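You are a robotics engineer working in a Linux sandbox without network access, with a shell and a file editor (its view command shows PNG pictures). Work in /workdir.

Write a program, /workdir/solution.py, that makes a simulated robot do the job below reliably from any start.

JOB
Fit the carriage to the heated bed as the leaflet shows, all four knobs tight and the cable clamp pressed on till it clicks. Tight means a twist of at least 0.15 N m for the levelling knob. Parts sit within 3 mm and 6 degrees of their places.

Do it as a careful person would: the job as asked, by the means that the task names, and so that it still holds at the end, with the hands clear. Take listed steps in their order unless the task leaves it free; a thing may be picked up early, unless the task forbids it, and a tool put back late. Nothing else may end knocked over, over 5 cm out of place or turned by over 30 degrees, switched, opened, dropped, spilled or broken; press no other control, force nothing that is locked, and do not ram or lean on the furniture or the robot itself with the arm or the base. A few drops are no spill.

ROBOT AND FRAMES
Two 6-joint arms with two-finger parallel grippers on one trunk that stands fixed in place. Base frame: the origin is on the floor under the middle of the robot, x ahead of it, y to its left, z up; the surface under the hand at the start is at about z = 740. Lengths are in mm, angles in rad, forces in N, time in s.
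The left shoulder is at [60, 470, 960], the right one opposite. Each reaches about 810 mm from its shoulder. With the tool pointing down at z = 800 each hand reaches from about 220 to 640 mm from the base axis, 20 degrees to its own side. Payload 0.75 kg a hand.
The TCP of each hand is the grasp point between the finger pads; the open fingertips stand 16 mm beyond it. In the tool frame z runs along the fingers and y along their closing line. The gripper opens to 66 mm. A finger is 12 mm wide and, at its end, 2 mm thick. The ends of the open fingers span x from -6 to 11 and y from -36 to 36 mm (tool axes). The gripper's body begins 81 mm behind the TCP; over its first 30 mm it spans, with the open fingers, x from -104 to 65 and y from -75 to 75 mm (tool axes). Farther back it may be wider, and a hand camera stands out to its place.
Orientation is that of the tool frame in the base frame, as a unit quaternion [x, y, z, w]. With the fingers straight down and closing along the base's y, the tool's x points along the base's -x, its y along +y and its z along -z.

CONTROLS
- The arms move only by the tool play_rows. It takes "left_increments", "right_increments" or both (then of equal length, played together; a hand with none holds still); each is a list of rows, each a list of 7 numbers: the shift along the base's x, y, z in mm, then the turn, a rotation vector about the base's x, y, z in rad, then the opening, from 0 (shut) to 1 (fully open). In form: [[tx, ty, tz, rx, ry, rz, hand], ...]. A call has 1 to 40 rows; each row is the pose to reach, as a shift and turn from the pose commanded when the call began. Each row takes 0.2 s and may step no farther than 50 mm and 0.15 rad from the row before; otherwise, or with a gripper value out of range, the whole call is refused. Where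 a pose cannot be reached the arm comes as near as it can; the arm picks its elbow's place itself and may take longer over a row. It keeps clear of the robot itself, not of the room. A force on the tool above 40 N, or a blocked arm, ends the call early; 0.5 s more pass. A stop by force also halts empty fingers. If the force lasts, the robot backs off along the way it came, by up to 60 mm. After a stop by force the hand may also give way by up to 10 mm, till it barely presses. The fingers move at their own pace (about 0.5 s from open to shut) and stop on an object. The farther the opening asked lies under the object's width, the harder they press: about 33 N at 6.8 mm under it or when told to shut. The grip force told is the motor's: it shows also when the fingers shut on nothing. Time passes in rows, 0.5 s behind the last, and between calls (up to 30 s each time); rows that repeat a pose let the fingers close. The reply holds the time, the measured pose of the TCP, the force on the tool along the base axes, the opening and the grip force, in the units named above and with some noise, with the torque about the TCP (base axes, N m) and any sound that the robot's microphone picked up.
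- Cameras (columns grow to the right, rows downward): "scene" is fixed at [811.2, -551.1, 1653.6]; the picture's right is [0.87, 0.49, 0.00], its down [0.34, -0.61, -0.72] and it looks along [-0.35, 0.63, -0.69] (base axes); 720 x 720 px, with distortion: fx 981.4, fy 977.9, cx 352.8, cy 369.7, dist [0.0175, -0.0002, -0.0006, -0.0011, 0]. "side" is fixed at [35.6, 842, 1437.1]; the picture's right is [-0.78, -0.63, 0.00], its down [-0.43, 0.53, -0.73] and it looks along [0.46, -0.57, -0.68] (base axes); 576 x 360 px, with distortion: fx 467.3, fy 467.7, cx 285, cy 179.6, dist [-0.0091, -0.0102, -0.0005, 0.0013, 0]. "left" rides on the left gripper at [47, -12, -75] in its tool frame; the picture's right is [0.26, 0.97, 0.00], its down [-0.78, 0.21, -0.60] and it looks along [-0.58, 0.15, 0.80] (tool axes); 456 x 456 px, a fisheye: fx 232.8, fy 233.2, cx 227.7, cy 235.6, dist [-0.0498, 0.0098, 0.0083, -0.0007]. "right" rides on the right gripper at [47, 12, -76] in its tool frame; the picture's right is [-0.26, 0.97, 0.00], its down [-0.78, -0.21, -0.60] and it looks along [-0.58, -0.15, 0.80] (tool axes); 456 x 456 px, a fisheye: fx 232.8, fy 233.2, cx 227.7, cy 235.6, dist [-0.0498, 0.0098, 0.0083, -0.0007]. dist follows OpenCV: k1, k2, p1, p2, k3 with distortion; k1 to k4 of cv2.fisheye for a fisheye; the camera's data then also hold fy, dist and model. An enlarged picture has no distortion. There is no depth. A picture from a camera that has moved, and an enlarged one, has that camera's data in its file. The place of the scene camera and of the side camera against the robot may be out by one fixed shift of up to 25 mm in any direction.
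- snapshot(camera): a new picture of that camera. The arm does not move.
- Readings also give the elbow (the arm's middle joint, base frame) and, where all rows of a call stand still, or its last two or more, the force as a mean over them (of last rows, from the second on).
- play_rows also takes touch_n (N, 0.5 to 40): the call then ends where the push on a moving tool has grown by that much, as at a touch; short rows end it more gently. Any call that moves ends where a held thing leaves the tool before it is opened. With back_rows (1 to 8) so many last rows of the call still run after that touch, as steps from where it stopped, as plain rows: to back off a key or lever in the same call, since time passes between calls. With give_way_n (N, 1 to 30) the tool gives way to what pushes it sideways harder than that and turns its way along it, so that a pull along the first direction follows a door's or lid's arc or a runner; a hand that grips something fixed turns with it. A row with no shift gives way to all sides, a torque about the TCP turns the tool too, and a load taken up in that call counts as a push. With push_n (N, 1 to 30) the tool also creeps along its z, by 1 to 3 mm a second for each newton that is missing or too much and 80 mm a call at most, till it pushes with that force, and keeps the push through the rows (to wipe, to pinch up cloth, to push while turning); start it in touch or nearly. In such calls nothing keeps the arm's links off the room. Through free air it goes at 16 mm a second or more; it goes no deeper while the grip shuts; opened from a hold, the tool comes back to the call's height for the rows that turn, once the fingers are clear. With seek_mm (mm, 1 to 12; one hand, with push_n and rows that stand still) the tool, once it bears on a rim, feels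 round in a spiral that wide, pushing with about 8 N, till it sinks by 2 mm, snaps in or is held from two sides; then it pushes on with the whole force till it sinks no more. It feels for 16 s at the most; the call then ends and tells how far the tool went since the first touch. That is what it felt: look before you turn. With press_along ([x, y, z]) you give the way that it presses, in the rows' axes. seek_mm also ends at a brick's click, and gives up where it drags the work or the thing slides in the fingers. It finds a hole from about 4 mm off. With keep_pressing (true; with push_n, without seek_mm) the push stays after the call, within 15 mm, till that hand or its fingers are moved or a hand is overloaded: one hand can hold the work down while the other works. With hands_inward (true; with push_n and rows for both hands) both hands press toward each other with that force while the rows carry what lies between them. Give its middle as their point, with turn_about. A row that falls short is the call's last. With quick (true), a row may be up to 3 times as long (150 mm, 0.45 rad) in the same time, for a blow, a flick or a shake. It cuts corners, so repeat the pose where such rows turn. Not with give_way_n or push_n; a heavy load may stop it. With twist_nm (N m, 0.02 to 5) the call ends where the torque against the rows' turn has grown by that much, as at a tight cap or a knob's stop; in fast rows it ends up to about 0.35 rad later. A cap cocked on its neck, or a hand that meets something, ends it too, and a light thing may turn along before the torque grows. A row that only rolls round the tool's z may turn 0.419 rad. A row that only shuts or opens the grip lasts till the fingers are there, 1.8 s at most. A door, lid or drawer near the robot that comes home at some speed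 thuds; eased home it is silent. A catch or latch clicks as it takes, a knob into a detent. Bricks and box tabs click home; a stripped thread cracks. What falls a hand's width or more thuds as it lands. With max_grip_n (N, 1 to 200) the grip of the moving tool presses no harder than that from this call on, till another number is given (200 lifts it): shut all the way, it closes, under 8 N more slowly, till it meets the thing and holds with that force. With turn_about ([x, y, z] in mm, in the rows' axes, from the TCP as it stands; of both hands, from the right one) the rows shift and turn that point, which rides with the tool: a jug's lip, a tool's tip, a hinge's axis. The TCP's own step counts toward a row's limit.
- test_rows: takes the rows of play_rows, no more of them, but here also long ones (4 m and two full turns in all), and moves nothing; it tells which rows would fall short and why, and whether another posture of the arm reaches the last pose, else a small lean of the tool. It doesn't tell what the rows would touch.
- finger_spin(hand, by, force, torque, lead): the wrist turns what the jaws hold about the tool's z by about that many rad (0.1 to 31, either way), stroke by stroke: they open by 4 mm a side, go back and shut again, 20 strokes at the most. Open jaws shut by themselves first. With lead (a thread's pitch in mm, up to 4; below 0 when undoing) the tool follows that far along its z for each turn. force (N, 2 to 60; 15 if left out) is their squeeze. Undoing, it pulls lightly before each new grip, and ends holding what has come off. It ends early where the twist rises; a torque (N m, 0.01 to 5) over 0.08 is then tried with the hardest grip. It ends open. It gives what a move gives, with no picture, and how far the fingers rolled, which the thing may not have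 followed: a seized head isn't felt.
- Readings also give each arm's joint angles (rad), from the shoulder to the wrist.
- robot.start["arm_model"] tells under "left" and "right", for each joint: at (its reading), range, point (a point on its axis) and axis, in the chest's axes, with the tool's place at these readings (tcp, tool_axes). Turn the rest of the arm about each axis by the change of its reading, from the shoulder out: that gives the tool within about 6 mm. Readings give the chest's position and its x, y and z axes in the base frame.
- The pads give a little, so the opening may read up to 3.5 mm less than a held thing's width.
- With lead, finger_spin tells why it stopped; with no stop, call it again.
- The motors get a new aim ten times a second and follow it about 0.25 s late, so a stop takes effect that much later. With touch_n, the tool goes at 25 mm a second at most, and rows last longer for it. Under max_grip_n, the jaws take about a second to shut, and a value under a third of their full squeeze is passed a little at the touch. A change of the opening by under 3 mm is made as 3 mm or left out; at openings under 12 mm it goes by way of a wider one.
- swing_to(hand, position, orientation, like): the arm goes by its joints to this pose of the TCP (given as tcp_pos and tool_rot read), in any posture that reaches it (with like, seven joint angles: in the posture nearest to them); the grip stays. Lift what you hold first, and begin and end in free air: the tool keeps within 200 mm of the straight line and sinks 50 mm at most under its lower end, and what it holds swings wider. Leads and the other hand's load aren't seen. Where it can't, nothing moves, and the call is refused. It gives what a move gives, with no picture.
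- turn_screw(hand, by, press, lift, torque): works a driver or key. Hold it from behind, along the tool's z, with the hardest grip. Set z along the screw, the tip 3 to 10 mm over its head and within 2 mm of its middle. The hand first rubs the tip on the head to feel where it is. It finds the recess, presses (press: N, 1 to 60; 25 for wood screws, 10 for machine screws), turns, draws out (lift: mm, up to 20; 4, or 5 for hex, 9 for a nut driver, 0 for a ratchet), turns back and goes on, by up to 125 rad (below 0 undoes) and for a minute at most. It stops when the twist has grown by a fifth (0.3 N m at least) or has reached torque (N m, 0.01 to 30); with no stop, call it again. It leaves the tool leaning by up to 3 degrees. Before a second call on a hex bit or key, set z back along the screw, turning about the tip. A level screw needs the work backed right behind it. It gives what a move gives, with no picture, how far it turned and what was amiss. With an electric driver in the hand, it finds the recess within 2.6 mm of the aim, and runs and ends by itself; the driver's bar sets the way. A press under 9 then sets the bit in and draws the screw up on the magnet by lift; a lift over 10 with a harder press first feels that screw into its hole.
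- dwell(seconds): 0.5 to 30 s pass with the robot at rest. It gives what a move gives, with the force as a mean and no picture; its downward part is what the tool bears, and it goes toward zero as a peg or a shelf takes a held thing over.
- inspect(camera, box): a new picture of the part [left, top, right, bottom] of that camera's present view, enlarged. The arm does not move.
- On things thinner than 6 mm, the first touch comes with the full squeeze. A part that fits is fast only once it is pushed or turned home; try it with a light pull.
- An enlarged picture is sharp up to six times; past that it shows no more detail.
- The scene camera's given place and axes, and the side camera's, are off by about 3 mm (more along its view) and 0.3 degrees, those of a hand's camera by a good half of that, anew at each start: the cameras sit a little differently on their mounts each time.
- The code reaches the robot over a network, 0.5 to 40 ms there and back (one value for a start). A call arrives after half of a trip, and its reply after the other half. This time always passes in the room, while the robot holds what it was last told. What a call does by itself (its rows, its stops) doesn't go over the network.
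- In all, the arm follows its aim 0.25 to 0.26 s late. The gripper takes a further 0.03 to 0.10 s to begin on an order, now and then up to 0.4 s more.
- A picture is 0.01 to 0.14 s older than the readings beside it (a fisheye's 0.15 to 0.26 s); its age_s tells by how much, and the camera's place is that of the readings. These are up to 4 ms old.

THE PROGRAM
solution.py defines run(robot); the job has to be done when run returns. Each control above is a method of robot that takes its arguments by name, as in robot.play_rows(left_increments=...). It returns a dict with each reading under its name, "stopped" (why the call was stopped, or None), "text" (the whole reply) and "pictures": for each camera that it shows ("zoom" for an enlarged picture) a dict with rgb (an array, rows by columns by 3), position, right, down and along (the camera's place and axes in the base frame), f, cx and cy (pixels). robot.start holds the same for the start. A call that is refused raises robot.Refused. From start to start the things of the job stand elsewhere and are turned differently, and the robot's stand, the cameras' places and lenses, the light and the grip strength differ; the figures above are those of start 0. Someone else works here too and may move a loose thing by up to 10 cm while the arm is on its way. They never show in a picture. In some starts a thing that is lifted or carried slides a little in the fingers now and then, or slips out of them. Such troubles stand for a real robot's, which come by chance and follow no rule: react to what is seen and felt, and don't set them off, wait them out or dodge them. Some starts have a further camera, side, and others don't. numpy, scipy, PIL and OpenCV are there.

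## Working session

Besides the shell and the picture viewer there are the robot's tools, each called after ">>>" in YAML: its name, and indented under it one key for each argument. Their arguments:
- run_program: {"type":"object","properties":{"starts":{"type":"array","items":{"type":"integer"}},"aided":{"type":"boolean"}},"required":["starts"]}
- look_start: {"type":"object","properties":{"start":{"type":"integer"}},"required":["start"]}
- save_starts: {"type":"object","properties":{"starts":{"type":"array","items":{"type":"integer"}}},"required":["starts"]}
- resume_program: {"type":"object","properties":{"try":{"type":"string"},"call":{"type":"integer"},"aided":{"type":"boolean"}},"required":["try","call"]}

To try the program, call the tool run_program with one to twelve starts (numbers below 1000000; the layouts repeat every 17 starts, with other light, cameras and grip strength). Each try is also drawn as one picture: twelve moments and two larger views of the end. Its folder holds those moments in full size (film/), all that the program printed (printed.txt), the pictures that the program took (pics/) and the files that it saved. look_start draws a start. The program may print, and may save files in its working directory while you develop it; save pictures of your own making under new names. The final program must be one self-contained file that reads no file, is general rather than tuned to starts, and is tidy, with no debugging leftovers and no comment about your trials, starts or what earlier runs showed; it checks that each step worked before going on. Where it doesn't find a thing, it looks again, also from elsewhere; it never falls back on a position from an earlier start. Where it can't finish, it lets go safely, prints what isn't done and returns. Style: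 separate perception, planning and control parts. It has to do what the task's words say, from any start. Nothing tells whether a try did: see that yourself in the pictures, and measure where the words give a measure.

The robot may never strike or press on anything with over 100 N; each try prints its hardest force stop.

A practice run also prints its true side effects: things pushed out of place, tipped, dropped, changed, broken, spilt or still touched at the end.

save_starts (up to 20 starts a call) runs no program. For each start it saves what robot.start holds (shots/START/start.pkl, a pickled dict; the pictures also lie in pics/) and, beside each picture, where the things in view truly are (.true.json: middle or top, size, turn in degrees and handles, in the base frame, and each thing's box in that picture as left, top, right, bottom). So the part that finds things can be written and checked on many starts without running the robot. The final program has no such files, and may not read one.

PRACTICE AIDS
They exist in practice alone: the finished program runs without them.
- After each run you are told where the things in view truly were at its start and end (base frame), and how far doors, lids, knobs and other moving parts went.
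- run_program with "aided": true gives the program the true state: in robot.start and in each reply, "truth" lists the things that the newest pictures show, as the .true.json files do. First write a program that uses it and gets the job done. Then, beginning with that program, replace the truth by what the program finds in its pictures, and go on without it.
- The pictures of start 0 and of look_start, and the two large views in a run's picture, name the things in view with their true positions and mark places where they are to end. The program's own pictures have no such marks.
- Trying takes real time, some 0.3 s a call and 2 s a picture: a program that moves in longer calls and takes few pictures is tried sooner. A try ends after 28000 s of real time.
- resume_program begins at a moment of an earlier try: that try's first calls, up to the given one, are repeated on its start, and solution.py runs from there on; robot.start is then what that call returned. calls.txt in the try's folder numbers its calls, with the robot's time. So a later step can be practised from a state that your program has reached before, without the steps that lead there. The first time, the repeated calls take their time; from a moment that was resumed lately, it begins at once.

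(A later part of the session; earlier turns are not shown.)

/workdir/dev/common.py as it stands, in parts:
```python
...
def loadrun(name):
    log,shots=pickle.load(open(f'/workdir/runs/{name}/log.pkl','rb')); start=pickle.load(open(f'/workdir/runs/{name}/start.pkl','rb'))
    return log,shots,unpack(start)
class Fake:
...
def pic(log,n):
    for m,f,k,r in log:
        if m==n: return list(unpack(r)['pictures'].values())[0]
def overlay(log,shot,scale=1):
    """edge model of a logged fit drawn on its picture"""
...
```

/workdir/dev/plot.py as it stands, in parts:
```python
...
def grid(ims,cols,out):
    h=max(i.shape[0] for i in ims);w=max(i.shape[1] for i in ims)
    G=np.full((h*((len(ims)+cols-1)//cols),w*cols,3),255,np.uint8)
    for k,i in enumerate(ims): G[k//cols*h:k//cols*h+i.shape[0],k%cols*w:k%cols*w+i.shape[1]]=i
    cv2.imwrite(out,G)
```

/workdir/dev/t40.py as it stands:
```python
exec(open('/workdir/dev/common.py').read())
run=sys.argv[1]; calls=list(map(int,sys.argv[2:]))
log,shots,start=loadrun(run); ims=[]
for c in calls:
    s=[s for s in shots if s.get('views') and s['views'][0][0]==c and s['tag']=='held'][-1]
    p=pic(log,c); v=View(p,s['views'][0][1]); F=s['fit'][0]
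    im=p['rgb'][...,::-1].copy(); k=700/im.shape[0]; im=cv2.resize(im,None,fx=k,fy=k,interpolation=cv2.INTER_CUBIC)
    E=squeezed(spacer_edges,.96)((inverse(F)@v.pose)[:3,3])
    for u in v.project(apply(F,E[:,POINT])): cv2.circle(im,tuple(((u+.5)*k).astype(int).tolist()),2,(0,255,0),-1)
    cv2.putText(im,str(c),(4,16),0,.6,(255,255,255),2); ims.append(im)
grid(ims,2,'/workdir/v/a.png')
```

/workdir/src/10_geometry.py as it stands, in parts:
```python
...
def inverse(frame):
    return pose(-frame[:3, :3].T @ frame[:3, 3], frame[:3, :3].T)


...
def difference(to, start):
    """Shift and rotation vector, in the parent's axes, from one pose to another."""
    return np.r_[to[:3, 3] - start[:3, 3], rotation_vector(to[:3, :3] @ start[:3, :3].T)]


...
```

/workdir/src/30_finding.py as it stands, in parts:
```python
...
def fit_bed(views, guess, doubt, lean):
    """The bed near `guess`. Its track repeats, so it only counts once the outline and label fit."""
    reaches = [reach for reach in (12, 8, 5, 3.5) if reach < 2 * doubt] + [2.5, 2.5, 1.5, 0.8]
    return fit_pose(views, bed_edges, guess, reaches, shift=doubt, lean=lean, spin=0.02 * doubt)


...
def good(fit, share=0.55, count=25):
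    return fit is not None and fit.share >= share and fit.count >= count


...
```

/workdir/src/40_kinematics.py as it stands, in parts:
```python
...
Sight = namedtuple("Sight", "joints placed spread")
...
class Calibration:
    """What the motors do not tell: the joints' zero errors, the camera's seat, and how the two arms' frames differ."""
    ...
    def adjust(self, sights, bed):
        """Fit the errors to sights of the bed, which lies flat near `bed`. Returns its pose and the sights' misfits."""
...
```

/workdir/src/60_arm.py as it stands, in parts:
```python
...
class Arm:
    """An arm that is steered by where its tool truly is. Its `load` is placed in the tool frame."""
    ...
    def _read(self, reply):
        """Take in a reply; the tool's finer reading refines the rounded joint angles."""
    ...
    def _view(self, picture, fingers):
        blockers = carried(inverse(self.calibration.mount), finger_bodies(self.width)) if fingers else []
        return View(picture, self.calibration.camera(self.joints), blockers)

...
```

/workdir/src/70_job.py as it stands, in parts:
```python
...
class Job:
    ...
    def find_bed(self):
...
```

>>> run_program:
  starts: [18,22,23,25]
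  aided: true

```text
start 18: the program ran to its end; ended at 486 s after 389 calls; force stops 0; side effects: hb spacer0 is still touched; picture: runs/030_start18/film.png
truly, at the start (base frame, mm): heated bed middle [516.0, 291.0, 758.0], turned -94.0 degrees; bed carriage middle [383.0, 510.0, 752.0], turned -76.0 degrees; silicone spacer middle [317.0, 120.0, 749.0], turned -86.0 degrees; silicone spacer middle [304.0, 82.0, 749.0], turned -76.0 degrees; silicone spacer middle [427.0, -25.0, 749.0], turned -109.0 degrees; silicone spacer middle [351.0, -54.0, 749.0], turned -126.0 degrees; cable clamp middle [546.0, -42.0, 747.0], turned -104.0 degrees; levelling knob middle [409.0, 117.0, 747.0], turned -73.0 degrees; levelling knob middle [347.0, 168.0, 747.0], turned -75.0 degrees; levelling knob middle [489.0, 123.0, 747.0], turned -99.0 degrees; levelling knob middle [589.0, 141.0, 747.0], turned -68.0 degrees; terminal block middle [370.0, -280.0, 750.0], turned -90.0 degrees; leaflet middle [803.0, 314.0, 873.0], turned -77.0 degrees; plug-in relay middle [370.0, -335.0, 751.0], turned -90.0 degrees
truly, at the end (base frame, mm): heated bed middle [515.0, 292.0, 758.0], turned -94.0 degrees; bed carriage middle [383.0, 510.0, 752.0], turned -76.0 degrees; silicone spacer middle [568.0, 216.0, 752.0], turned 153.0 degrees; silicone spacer middle [304.0, 82.0, 749.0], turned -76.0 degrees; silicone spacer middle [427.0, -25.0, 749.0], turned -109.0 degrees; silicone spacer middle [351.0, -54.0, 749.0], turned -126.0 degrees; cable clamp middle [580.0, 287.0, 750.0], turned -95.0 degrees; levelling knob middle [409.0, 117.0, 747.0], turned -73.0 degrees; levelling knob middle [347.0, 168.0, 747.0], turned -75.0 degrees; levelling knob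 middle [489.0, 123.0, 747.0], turned -99.0 degrees; levelling knob middle [589.0, 141.0, 747.0], turned -68.0 degrees; leaflet middle [803.0, 314.0, 873.0], turned -77.0 degrees; plug-in relay middle [370.0, -390.0, 751.0], turned -90.0 degrees; plug-in relay middle [370.0, -335.0, 751.0], turned -90.0 degrees; terminal block middle [370.0, -280.0, 750.0], turned -90.0 degrees; main board middle [490.0, -370.0, 752.0], turned -90.0 degrees
spacer: it cannot be fitted as it is held
calls 389 real 474 s

start 22: the program ran to its end; ended at 491 s after 408 calls; force stops 0; side effects: hb spacer0 is still touched; picture: runs/030_start22/film.png
truly, at the start (base frame, mm): heated bed middle [443.0, 281.0, 758.0], turned -92.0 degrees; bed carriage middle [427.0, 555.0, 752.0], turned -91.0 degrees; silicone spacer middle [334.0, 125.0, 749.0], turned -115.0 degrees; silicone spacer middle [336.0, 70.0, 749.0], turned -125.0 degrees; silicone spacer middle [402.0, -9.0, 749.0], turned -102.0 degrees; silicone spacer middle [303.0, 6.0, 749.0], turned -80.0 degrees; cable clamp middle [444.0, -44.0, 747.0], turned -107.0 degrees; levelling knob middle [423.0, 143.0, 747.0], turned -82.0 degrees; levelling knob middle [426.0, 55.0, 747.0], turned -57.0 degrees; levelling knob middle [595.0, 231.0, 747.0], turned -110.0 degrees; levelling knob middle [511.0, 135.0, 747.0], turned -85.0 degrees; terminal block middle [370.0, -280.0, 750.0], turned -90.0 degrees; plug-in relay middle [370.0, -335.0, 751.0], turned -90.0 degrees; plug-in relay middle [370.0, -390.0, 751.0], turned -90.0 degrees; main board middle [490.0, -370.0, 752.0], turned -90.0 degrees
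truly, at the end (base frame, mm): heated bed middle [442.0, 282.0, 758.0], turned -92.0 degrees; bed carriage middle [427.0, 555.0, 752.0], turned -91.0 degrees; silicone spacer middle [499.0, 208.0, 752.0], turned 157.0 degrees; silicone spacer middle [336.0, 70.0, 749.0], turned -125.0 degrees; silicone spacer middle [402.0, -9.0, 749.0], turned -102.0 degrees; silicone spacer middle [303.0, 6.0, 749.0], turned -80.0 degrees; cable clamp middle [507.0, 279.0, 750.0], turned -92.0 degrees; levelling knob middle [423.0, 143.0, 747.0], turned -82.0 degrees; levelling knob middle [426.0, 55.0, 747.0], turned -57.0 degrees; levelling knob middle [595.0, 231.0, 747.0], turned -110.0 degrees; levelling knob middle [511.0, 135.0, 747.0], turned -85.0 degrees; leaflet middle [752.0, 155.0, 873.0], turned -93.0 degrees; plug-in relay middle [370.0, -390.0, 751.0], turned -90.0 degrees; plug-in relay middle [370.0, -335.0, 751.0], turned -90.0 degrees; terminal block middle [370.0, -280.0, 750.0], turned -90.0 degrees; main board middle [490.0, -370.0, 752.0], turned -90.0 degrees
spacer: it cannot be fitted as it is held
calls 408 real 478 s

start 23: the program ran to its end; ended at 298 s after 174 calls; force stops 0; side effects: none; picture: runs/030_start23/film.png
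truly, at the start (base frame, mm): heated bed middle [474.0, 298.0, 758.0], turned -82.0 degrees; bed carriage middle [491.0, 553.0, 752.0], turned -81.0 degrees; silicone spacer middle [396.0, 85.0, 749.0], turned -70.0 degrees; silicone spacer middle [291.0, 104.0, 749.0], turned -95.0 degrees; silicone spacer middle [446.0, 34.0, 749.0], turned -82.0 degrees; silicone spacer middle [329.0, -11.0, 749.0], turned -71.0 degrees; cable clamp middle [475.0, -76.0, 747.0], turned -78.0 degrees; levelling knob middle [357.0, 157.0, 747.0], turned -78.0 degrees; levelling knob middle [432.0, 139.0, 747.0], turned -121.0 degrees; levelling knob middle [584.0, 101.0, 747.0], turned -85.0 degrees; levelling knob middle [512.0, 26.0, 747.0], turned -88.0 degrees; terminal block middle [370.0, -280.0, 750.0], turned -90.0 degrees; plug-in relay middle [370.0, -335.0, 751.0], turned -90.0 degrees; plug-in relay middle [370.0, -390.0, 751.0], turned -90.0 degrees; main board middle [490.0, -370.0, 752.0], turned -90.0 degrees
truly, at the end (base frame, mm): heated bed middle [474.0, 298.0, 758.0], turned -82.0 degrees; bed carriage middle [491.0, 553.0, 752.0], turned -81.0 degrees; silicone spacer middle [396.0, 85.0, 749.0], turned -70.0 degrees; silicone spacer middle [291.0, 104.0, 749.0], turned -95.0 degrees; silicone spacer middle [446.0, 34.0, 749.0], turned -82.0 degrees; silicone spacer middle [329.0, -11.0, 749.0], turned -71.0 degrees; cable clamp middle [475.0, -76.0, 747.0], turned -78.0 degrees; levelling knob middle [357.0, 157.0, 747.0], turned -78.0 degrees; levelling knob middle [432.0, 139.0, 747.0], turned -121.0 degrees; levelling knob middle [584.0, 101.0, 747.0], turned -85.0 degrees; levelling knob middle [512.0, 26.0, 747.0], turned -88.0 degrees; terminal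 block middle [370.0, -280.0, 750.0], turned -90.0 degrees; plug-in relay middle [370.0, -335.0, 751.0], turned -90.0 degrees
cable clamp: the right arm sees too little of the bed
calls 174 real 245 s

start 25: the program ran to its end; ended at 508 s after 414 calls; force stops 0; side effects: hb spacer0 is still touched; picture: runs/030_start25/film.png
truly, at the start (base frame, mm): heated bed middle [480.0, 286.0, 758.0], turned -109.0 degrees; bed carriage middle [480.0, 548.0, 752.0], turned -125.0 degrees; silicone spacer middle [310.0, 183.0, 749.0], turned -118.0 degrees; silicone spacer middle [492.0, 103.0, 749.0], turned -87.0 degrees; silicone spacer middle [308.0, 38.0, 749.0], turned -109.0 degrees; silicone spacer middle [345.0, 37.0, 749.0], turned -99.0 degrees; cable clamp middle [523.0, -73.0, 747.0], turned -63.0 degrees; levelling knob middle [424.0, 106.0, 747.0], turned -84.0 degrees; levelling knob middle [450.0, 43.0, 747.0], turned -99.0 degrees; levelling knob middle [585.0, 121.0, 747.0], turned -66.0 degrees; levelling knob middle [525.0, 24.0, 747.0], turned -92.0 degrees; terminal block middle [370.0, -280.0, 750.0], turned -90.0 degrees; plug-in relay middle [370.0, -335.0, 751.0], turned -90.0 degrees; plug-in relay middle [370.0, -390.0, 751.0], turned -90.0 degrees
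truly, at the end (base frame, mm): heated bed middle [477.0, 287.0, 758.0], turned -110.0 degrees; bed carriage middle [480.0, 548.0, 752.0], turned -125.0 degrees; silicone spacer middle [508.0, 199.0, 752.0], turned 110.0 degrees; silicone spacer middle [492.0, 103.0, 749.0], turned -87.0 degrees; silicone spacer middle [308.0, 38.0, 749.0], turned -109.0 degrees; silicone spacer middle [345.0, 37.0, 749.0], turned -99.0 degrees; cable clamp middle [538.0, 265.0, 750.0], turned -110.0 degrees; levelling knob middle [424.0, 106.0, 747.0], turned -84.0 degrees; levelling knob middle [450.0, 43.0, 747.0], turned -99.0 degrees; levelling knob middle [585.0, 121.0, 747.0], turned -66.0 degrees; levelling knob middle [525.0, 24.0, 747.0], turned -92.0 degrees; plug-in relay middle [370.0, -390.0, 751.0], turned -90.0 degrees; leaflet middle [777.0, 333.0, 873.0], turned -106.0 degrees; plug-in relay middle [370.0, -335.0, 751.0], turned -90.0 degrees; terminal block middle [370.0, -280.0, 750.0], turned -90.0 degrees; main board middle [490.0, -370.0, 752.0], turned -90.0 degrees
spacer: it cannot be fitted as it is held
calls 414 real 491 s
```

```bash
cd /workdir; sed -n '/click/,$p' runs/030_start22/trace.txt | cut -c1-150 | head -60; echo; grep -h "sight\|TROUBLE\|calibrate" runs/030_start23/trace.txt | cut -c1-150
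```

```text
[191 279] click
[192 280]  see_seated
[194 281]   bed True 1.00/633 [-0.21 -0.05 -0.35 -0.03 0.08 0.04]
[195 281]   standing cable clamp 1.00/108 [501.17 273.75 747.33] [-0.24 0.33 1.77] T(507,280,751 y-91 t0)
[202 289]  settle 5 [ 0.23 0.87 -0.53]
[203 290]  press 1 [500.78 274.66 778.66] [-1.4, 1.0, 4.3]
[204 291]  press 2 [500.21 275.03 777.11] [2.7, -0.5, 6.4]
[205 292]  press 4 [500.12 275.11 776.93] [2.1, -0.5, 9.5]
[206 292]  press 8 [500.07 275.01 776.7 ] [4.3, -1.8, 13.7]
[207 293]  press 12 [500.06 275.02 776.62] [1.1, 0.2, 17.3]
[208 294]   ! swing_to {'hand': 'left', 'position': [496.24106333318014, 282.2311232442272, 755.0697213149824], 'orientation': [0.0067589550988134545,
[208 294]  press 16 [500.28 274.88 775.51] [8.3, -4.1, 21.5]
[211 298]  see_seated
[213 299]   bed True 1.00/651 [-0.01 0.05 0.24 -0.04 0.05 0.08]
[214 299]   standing cable clamp 1.00/108 [501.01 273.68 746.46] [-0.39 0.1 0.74] T(507,279,750 y-92 t0)
[214 299]===== carry_out 1 spacer T(442,282,758 y-92 t0)
[214 299] fetch
[214 299]  pick left [327.05 120.86 742.97]
[218 304]    standing knob 1.00/107 [585.85 224.39 745.92] [-18.3 0.66 5.92] T(595,231,747 y-110 t0)
[219 304]   standing spacer 1.00/104 [327. 120.46 742.97] [-0.05 -0.41 0. ] T(334,125,749 y-115 t0)
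[226 313]    settle 6 [-0.54 0.7 -0.38]
[227 315]   gripped left 13.2 tilt 0.00 open 31 yaw -0.12
[231 317]   held 0.77/80 [ 0.14 0.11 -0.46 -0.51 -0.04 0. ]
[231 317] land
[235 324]  held 0.67/70 [-0.02 -0.01 -0.02 -0.07 -0.03 0. ]
[235 324]  bed True 0.86/473 [ 0.09 -0.22 -0.41 -0.16 0.29 -0.1 ]
[239 328]  settle 4 [1.29 0.22 0.71]
[242 329]  held 0.68/71 [-0.01 0.06 0.05 0.06 -0.13 14.9 ]
[242 329]  bed True 0.88/416 [ 0.11 0.13 -0.14 0. -0.04 -0.04]
[246 332]  held 0.71/74 [-0.11 0.05 0.12 0.07 0.04 14.9 ]
[246 332]  bed True 0.87/460 [-0.08 -0.01 0.34 -0. -0. -0.02]
[257 344]  settle 11 [ 0.02 -0.38 1.52]
[260 345]  held 0.64/67 [-0.02 0.04 0.08 -0.02 -0. -0. ]
[260 345]  bed True 0.79/370 [ 0.12 -0.1 -0.44 -0.02 0.01 -0. ]
[277 357]  thread 17 end [ 0.97 -0.98 4.55 -1.3 -1.4 0.23 -1.12] at entry [-0.07 -0.23 0.28 0.35]
[290 369]  lower 13 end [-0.63 0.45 0.1 -0.72 -0.56 0.27 1.78]
[293 370]  held 0.61/63 [ -4.74 4.85 17.79 -16.52 -16.58 -0.73]
[293 370]  bed True 1.00/244 [ 1.24 -1.21 0.59 -0.08 0.05 0.19]
[293 370]  TROUBLE in land it cannot be fitted as it is held
[293 370] withdraw
[293 370]  put_down left
[308 388]   lower 12 end [ 0.29 0.21 -3.05 0.26 0.36 -0.03 6.97]
[308 388]   release left
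[315 399] bed True 1.00/313 [-1.42 2.14 -0.93 0.2 0.07 -0.18]
[315 399] survey
[324 416] known riage(423,550) pacer(393,-15) knob(416,138) knob(417,49) knob(503,129) knob(585,224) pacer(294,1) pacer(328,66) pacer(334,129) leaflet
[324 416] see_seated
[326 417]  bed True 1.00/237 [-0.26 -0.5 2.54 -0.8 -0.4 -0.02]
[327 417]  standing spacer 0.00/0 [492.18 201.93 748.09] [0. 0. 0.] T(341,135,749 y-172 t0)
[330 422]  bed True 0.99/775 [-0.21 0.35 -1.64 0.98 0.12 0.09]
[330 422] fetch
[330 422]  pick left [334.71 129.79 740. ]
[334 427]    standing knob 0.97/205 [588.36 225.34 744.56] [-12.4 -5. 4.56] T(595,231,747 y-110 t0)
[335 427]   standing spacer 1.00/104 [333.91 130.14 743.06] [-0.8 0.35 3.06] T(341,135,749 y-172 t0)
[345 438]    settle 9 [-0.8 0.25 -1.24]
[346 441]   gripped left 13.5 tilt 0.00 open 31 yaw -0.04
[350 443]   held 0.77/80 [ 0.26 0.1 -0.41 -0.06 -0.51 0. ]
[350 443] land
[354 450]  held 0.72/75 [-0.01 0. 0. -0.04 -0.04 -0. ]
[354 450]  bed True 0.84/479 [ 0.01 -0.43 -0.53 -0.21 0.21 -0.05]

[6 12]calibrate left
[12 27] sight 0.83/515 dist 226 0.1
[15 33] sight 0.97/821 dist 213 1.9
[18 39] sight 0.92/778 dist 216 1.1
[21 46] sight 0.88/759 dist 187 1.3
[25 54] sight 0.94/636 dist 262 2.1
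[28 61] sight 0.93/795 dist 187 1.6
[32 65] sight 0.73/726 dist 259 1.9
[35 72] sight 0.94/1000 dist 200 2.3
[38 79] sight 0.98/687 dist 222 3.2
[41 85] sight 0.81/533 dist 250 2.2
[41 85] sight 0.81/533 dist 250 2.2 misfit [2.6 3. 1.5 2.5 2.4 1.2 2.6 2.4 3.8 2.2] err [ 0. 0.1 -5.5 -41.8 6.6 58.9 1.7 -0.7 -0.2 -0.7 -1.1 -0.2]
[73 138]   calibrate right
[83 157]    sight 0.83/815 dist 370 0.0
[91 166]    sight 0.70/829 dist 376 1.1
[95 170]    sight 0.74/969 dist 423 6.1
[99 174]    sight 0.68/731 dist 400 3.5
[103 179]    sight 0.74/721 dist 381 5.2
[107 183]    sight 0.67/881 dist 400 1.9
[115 193]    TROUBLE in calibrate the right arm sees too little of the bed
[136 240]   calibrate right
[143 254]    sight 0.94/261 dist 407 0.1 misfit [0.1] err [-15.2 -27. -2.5 4.4 24.3 6.1 0. 0. -0.1 -0.1 -0.1 0. ]
[150 265]    sight 0.82/726 dist 359 13.5
[174 297]    TROUBLE in calibrate the right arm sees too little of the bed
```

```bash
cd /workdir && python3 dev/t40.py 030_start22 260 293 && cp v/a.png v/b.png && python3 - <<'E'
exec(open('/workdir/dev/common.py').read())
log,shots,start=loadrun('030_start23')
print([(n,f) for n,f,k,r in log if 73<n<116 and f in('snapshot','inspect')])
ims=[cv2.resize(pic(log,n)['rgb'][...,::-1].copy(),(400,400),interpolation=cv2.INTER_AREA) for n,f,k,r in log if 75<n<116 and f in('snapshot','inspect')]
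grid(ims,4,'/workdir/v/a.png')
E
```

```text
[(75, 'snapshot'), (79, 'snapshot'), (82, 'snapshot'), (83, 'inspect'), (86, 'snapshot'), (87, 'inspect'), (90, 'snapshot'), (91, 'inspect'), (94, 'snapshot'), (95, 'inspect'), (98, 'snapshot'), (99, 'inspect'), (102, 'snapshot'), (103, 'inspect'), (106, 'snapshot'), (107, 'inspect'), (110, 'snapshot'), (111, 'inspect'), (114, 'snapshot'), (115, 'inspect')]
```

View /workdir/v/b.png

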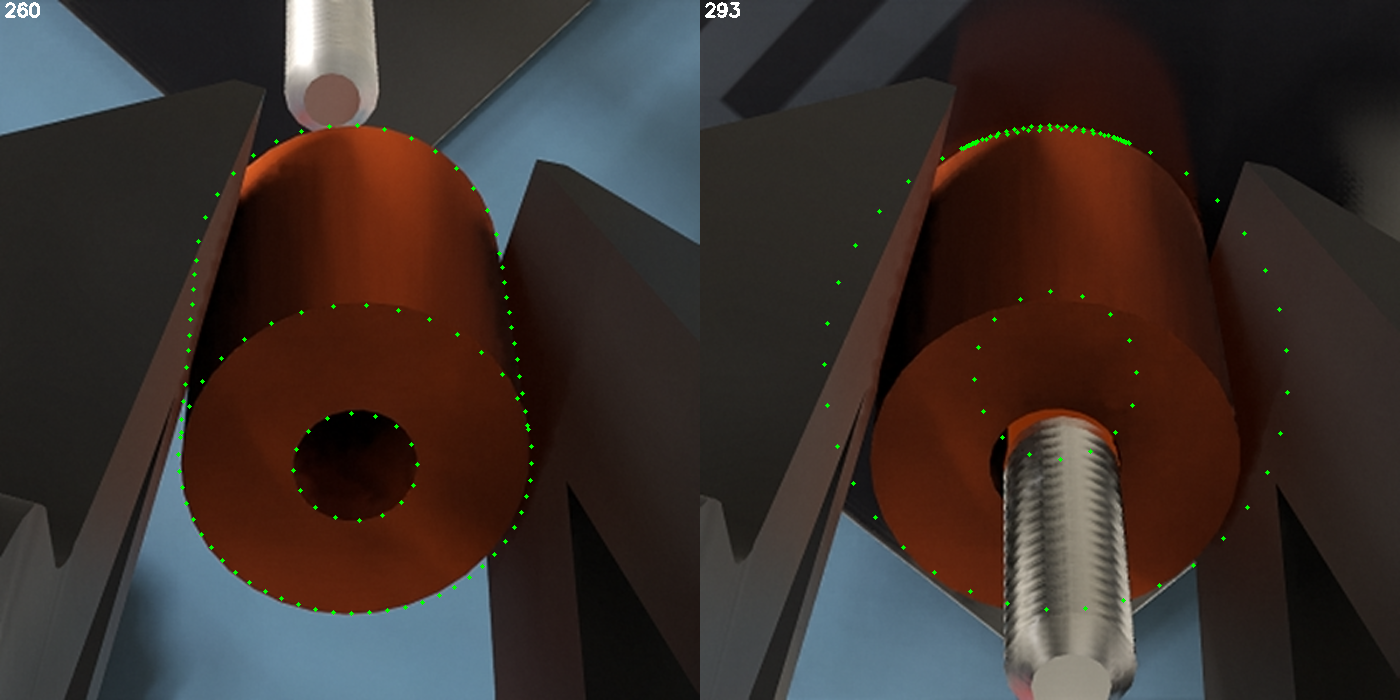

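View /workdir/v/a.png

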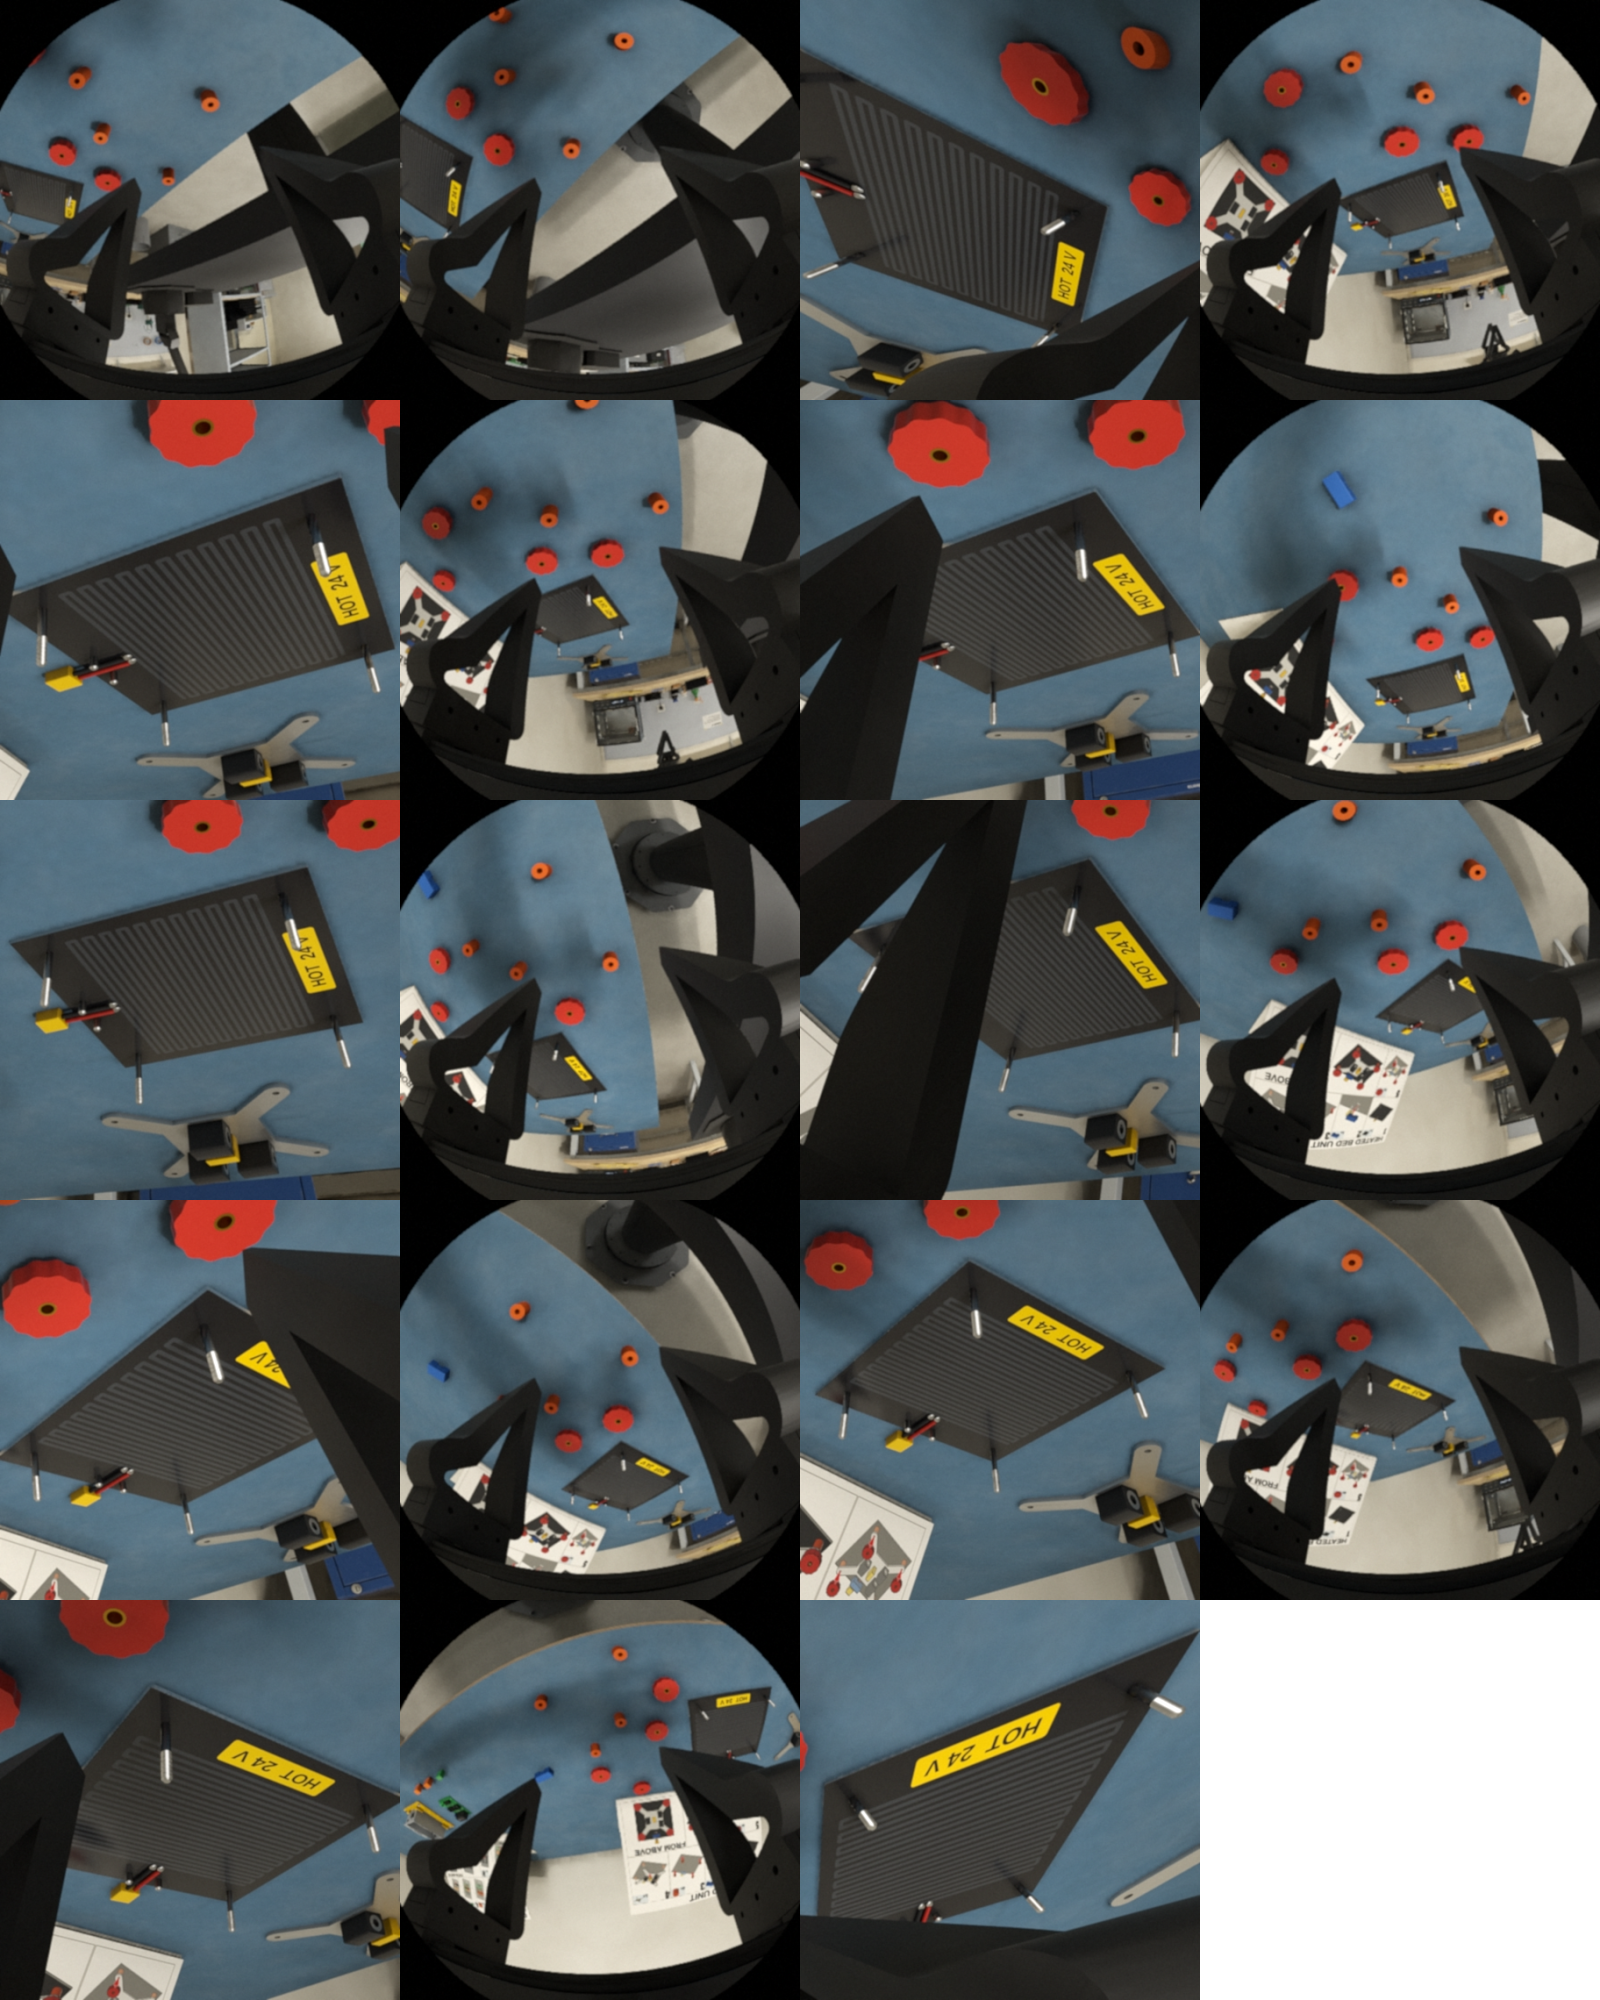

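```bash
cd /workdir && grep -h misfit runs/02[2-9]*/trace.txt runs/030*/trace.txt | sed 's/.*misfit/misfit/' | sort -u | cut -c1-150; cat > dev/t44.py <<'E'
exec(open('/workdir/dev/common.py').read())
run=sys.argv[1]; a,b=map(int,sys.argv[2:4])
log,shots,start=loadrun(run); arm=Arm(Fake(start),'right')
S=pickle.load(open(f'/workdir/runs/{run}/states.pkl','rb'))
class K: pass
import __main__
__main__._kind=lambda n:None
bed=pickle.loads(S[min(S)])['bench']['bed']; bed0=bed
Calibration.SPREADS=np.array([.04,.012,.012,.04,.04,.04]+[1.5]*3+[.003]*3)
sights=[]; ims=[]
for i,(n,f,k,r) in enumerate(log):
    if f not in('snapshot','inspect'): arm._read(r) if n else 0; continue
    if not(a<n<=b) or f!='snapshot' or k['camera']!='right': continue
    view=arm._view(pic(log,n),True)
    fit=fit_bed([view],fit_bed([view],bed,10,.05).pose,3,.05); s='%d near %.2f/%d'%(n,fit.share,fit.count)
    if not good(fit,.75,150):
        fit=find_bed(view,.08); s+=' find '+('%.2f/%d'%(fit.share,fit.count) if fit else 'None')
    if fit and log[i+1][1]=='inspect':
        z=arm._view(pic(log,n+1),True); f2=fit_bed([z],fit.pose,2,.05); f3=fit_bed([z],fit_bed([z],fit.pose,6,.05).pose,2,.05)
        s+=' zoom %.2f/%d %s | %.2f/%d %s'%(f2.share,f2.count,(difference(f2.pose,fit.pose)*[1,1,1,57,57,57]).round(1),f3.share,f3.count,(difference(f3.pose,f2.pose)*[1,1,1,57,57,57]).round(1)); fit=f3
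        ims.append(overlay(log,dict(views=[(n+1,z.pose,z.blockers)],fit=tuple(fit),tag='bed')))
    if good(fit,.6,120):
        sights.append(Sight(arm.joints,inverse(view.pose)@fit.pose,fit.spread)); bed,mis=arm.calibration.adjust(sights,bed); s+=' mis %.1f'%mis[-1]
    print(s)
print(mis,(arm.calibration.errors*([1e3]*6+[1]*3+[1e3]*3)).round(1),difference(bed,bed0))
grid([cv2.resize(i,(600,600),interpolation=cv2.INTER_AREA) for i in ims[:6]],3,'/workdir/v/a.png')
E
python3 dev/t44.py 030_start23 76 116
```

```text
misfit [0.1] err [-15.2 -27. -2.5 4.4 24.3 6.1 0. 0. -0.1 -0.1 -0.1 0. ]
misfit [1.1 2.1 2.1 1.4 0.3 0.8 2.1 1. ] err [ -0.1 -8.3 4.7 31.7 21.8 -33.2 -0.8 -1. 1.3 2.2 -3.1 0.4]
misfit [1.84 2.69 0.67 2.15 2.01 2.02 1.67 3.45 1.02] err [ 0.03 -5.52 0.65 -52.51 -11.1 13.89 0.17 1.38 1.58 1.21 -0.35 -0.32]
misfit [1.84 2.69 0.67 2.15 2.01 2.02 1.67 3.45 1.02] err [ 0.09 -5.52 0.65 -52.51 -11.1 13.89 0.17 1.38 1.58 1.21 -0.35 -0.32]
misfit [1.85 1.9 2.87 1.02 1.63 0.96 2.48 1.47 3.43 1.24] err [ 0.02 -5.87 1.82 -53.47 -11.76 12.72 0.13 1.42 1.44 1.31 -0.38 -0.32]
misfit [1.85 1.9 2.87 1.02 1.63 0.96 2.48 1.47 3.43 1.24] err [ 0.05 -5.87 1.82 -53.47 -11.76 12.72 0.13 1.42 1.44 1.31 -0.38 -0.32]
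misfit [1.89 2.07 2.7 0.94 1.62 0.97 2.3 1.54] err [ -0.05 -4.62 0.25 -53.53 -10.73 12.96 0.32 1.34 1.7 0.76 -0.89 -0.32]
misfit [1.9 1.7 2.7 1.1 1.4 1.5 2.7 1.6 3.5 1.2] err [ 0. -6.2 1.6 -53.6 -11.4 13.2 0. 1.4 1.2 1.2 -0.6 -0.3]
misfit [1.98 2.63 0.61 2.03 2. 1.99 1.82 3.36] err [ -0.07 -5.09 0.38 -52.53 -11.35 12.98 0.11 1.33 1.55 1.43 -0.27 -0.31]
misfit [2. 1.5 2.7 1. 1.2 1.2 2. 1.8 3.8 1.6] err [ 0. -4.6 -0. -53.8 -11.1 13.3 0.4 0.7 1.4 1.1 -1.4 -0.2]
misfit [2.05 1.96 2.85 0.94 1.59 1. 2.39 1.41 3.36] err [ -0.09 -5.17 0.79 -53.62 -11.44 12.12 0.1 1.41 1.5 1.47 -0.41 -0.31]
misfit [2.3 1.8 3.1 1.4 1.3 1.5 2.4 1.9 3.5 1.5] err [ 0. -5.2 0.8 -53.8 -11.8 13.6 0.4 0.7 1.3 0.8 -1.2 -0.2]
misfit [2.3 2. 2.2 1.3 0.8 1.4 2.6 3.1 1.9] err [ -0. -3.5 2.1 -43.3 -39.3 -68.3 2. -2.4 1.5 6.1 -1.8 0.6]
misfit [2.6 3. 1.5 2.5 2.4 1.2 2.6 2.4 3.8 2.2] err [ 0. 0.1 -5.5 -41.8 6.6 58.9 1.7 -0.7 -0.2 -0.7 -1.1 -0.2]
misfit [3.79 5.73 2.08 7.5 4.34 1.56 7.6 2.81 5.34] err [-31.76 11.38 -22.4 67.37 32.01 -48.26 -0.13 0.03 3.49 2.06 0.54 -0.25]
misfit [4. 1.7 2.2 0.9 1.5 0.8 1.2 2.7] err [ -0. -4.6 -0.5 36.2 3.6 -37. -0.4 1.1 -0.2 0.8 -4.6 0. ]
misfit [4.1 2.1 2.5 1.3 1.1 1.1 1.2 2.7] err [ -0. -4.2 -1.3 35.8 3.1 -37.8 -0.5 0. -0.4 0.8 -4.2 0.2]
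misfit [4.1 5.42 2.33 6.2 3.15 3.08 5.91 4.36] err [-31.06 8.92 -21.14 68.14 30.26 -47.7 -0.55 -0.88 4.79 1.08 2.96 -0.1 ]
misfit [4.12 2.09 2.05 1.09 1.65 0.87 0.96 2.93] err [ -0.02 -4.54 -0.34 35.39 2.7 -37.57 -0.41 0.14 -0.32 0.72 -4.35 0.19]
misfit [4.12 2.09 2.05 1.09 1.65 0.87 0.96 2.93] err [ -0.09 -4.54 -0.34 35.39 2.7 -37.57 -0.41 0.14 -0.32 0.72 -4.35 0.19]
misfit [4.83 2.26 2.31 1.3 1.53 1.07 1.1 2.34] err [ -0.03 -4.23 -0.55 35.3 2.27 -37.45 -0.6 0.1 -0.55 0.65 -3.84 0.2 ]
misfit [4.83 2.26 2.31 1.3 1.53 1.07 1.1 2.34] err [ -0.13 -4.23 -0.55 35.3 2.27 -37.45 -0.6 0.1 -0.55 0.65 -3.84 0.2 ]
misfit [4.9 5.9 1.9 1.2 2.9 2. 2.1 5.9] err [ 1.2 15.3 -26.6 -4.3 -25.2 15.1 -0.7 1.5 -0.5 -1.1 3.7 -0.2]
misfit [5. 3.7 4.2 0.9 5. 3. 2. 1.8 1.9] err [ 0.1 7.6 -15.3 -75.8 -43.6 -49.8 -0.8 0.9 -0.3 -1.5 0.7 -0.4]
misfit [6. 2.1 1.5 2.9 1.4 1.5] err [ -2.9 4.3 -5.9 66.2 22.5 -39.8 -1.2 1.7 1.6 5.1 1.2 -0.5]
misfit [6.1 2.3 1. 3.5 1.2 2.1] err [ -3.2 3.4 -3.8 66.8 22.2 -42.4 -1. 1.9 1.5 5.1 0.8 -0.6]
misfit [6.31 2.63 1.32 8.24 4.34 1.75 6.5 3.45] err [-28.5 0.58 -5.12 67.32 24.72 -38.73 -0.45 0.76 4.83 4.8 2.21 -0.36]
misfit [6.49 2.37 1.47 7.75 4.72 2.7 5.56 4.54 2.72] err [-27.19 0.32 -4.88 66.79 24.28 -36.52 -0.94 0.24 5.18 5.07 2.22 -0.28]
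misfit [6.5 1.7 0.9 1.3 0.9 1.5] err [ -2.3 5.3 -6.9 66.3 23.9 -40. -1. 1.1 1.5 4.6 0.8 -0.4]
misfit [6.62 1.51 1.52 3.01 1.95 5.95 4.21 3.61] err [-25.08 -3.75 -2.31 66.61 25.87 -31.02 -0.27 1.2 6.18 7.46 2.56 -0.4 ]
79 near 0.61/78 find None
82 near 0.47/92 find 0.89/159 zoom 0.83/815 [-2.4 -5.7  6.1 -1.2 -0.2 -0.3] | 0.62/806 [-0.2 -2.1  0.7  0.3  0.3  0.3] mis 0.0
86 near 0.80/278 zoom 0.57/928 [ 0.5 -2.2  1.5  0.3  0.2  0.2] | 0.57/929 [-0. -0.  0. -0. -0. -0.]
90 near 0.81/230 zoom 0.70/829 [-1.  -3.8  2.3  0.2 -0.   0.1] | 0.70/830 [-0.  -0.1  0.  -0.   0.  -0. ] mis 0.6
94 near 0.75/258 find 0.75/260 zoom 0.74/968 [ 0.7  0.7  0.4 -0.3  0.1 -0. ] | 0.73/967 [-0.  0.  0. -0.  0. -0.] mis 8.3
98 near 0.74/186 find 0.73/185 zoom 0.72/700 [-2.7 -4.4  3.5 -0.3 -0.1 -0. ] | 0.68/690 [-0.1 -0.1  0.1 -0.   0.  -0. ] mis 2.5
102 near 0.91/199 zoom 0.73/794 [-1.3 -0.9  2.  -0.3 -0.3 -0.3] | 0.73/792 [-0. -0.  0. -0.  0. -0.] mis 5.4
106 near 0.75/273 zoom 0.67/882 [-1.  -0.1  1.1 -0.3 -0.4 -0.4] | 0.67/882 [-0. -0.  0. -0.  0. -0.] mis 1.8
110 near 0.80/237 zoom 0.50/681 [-3.2 -2.9  3.2 -0.4 -0.1 -0.2] | 0.50/681 [-0.1 -0.1  0.  -0.   0.  -0. ]
114 near 0.75/172 zoom 0.42/558 [  4.7   7.6 -10.7   2.6   3.2   2.8] | 0.55/592 [ 0.4  0.5 -0.4  0.1 -0.1  0.1]
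[1.71 3.94 8.75 5.33 4.47 1.8 ] [  1.1  -4.6   2.   18.2 -16.7  36.7   0.3  -3.    0.2  -2.8   1.4   0.6] [-4.96  0.18 -1.5   0.    0.   -0.01]
```

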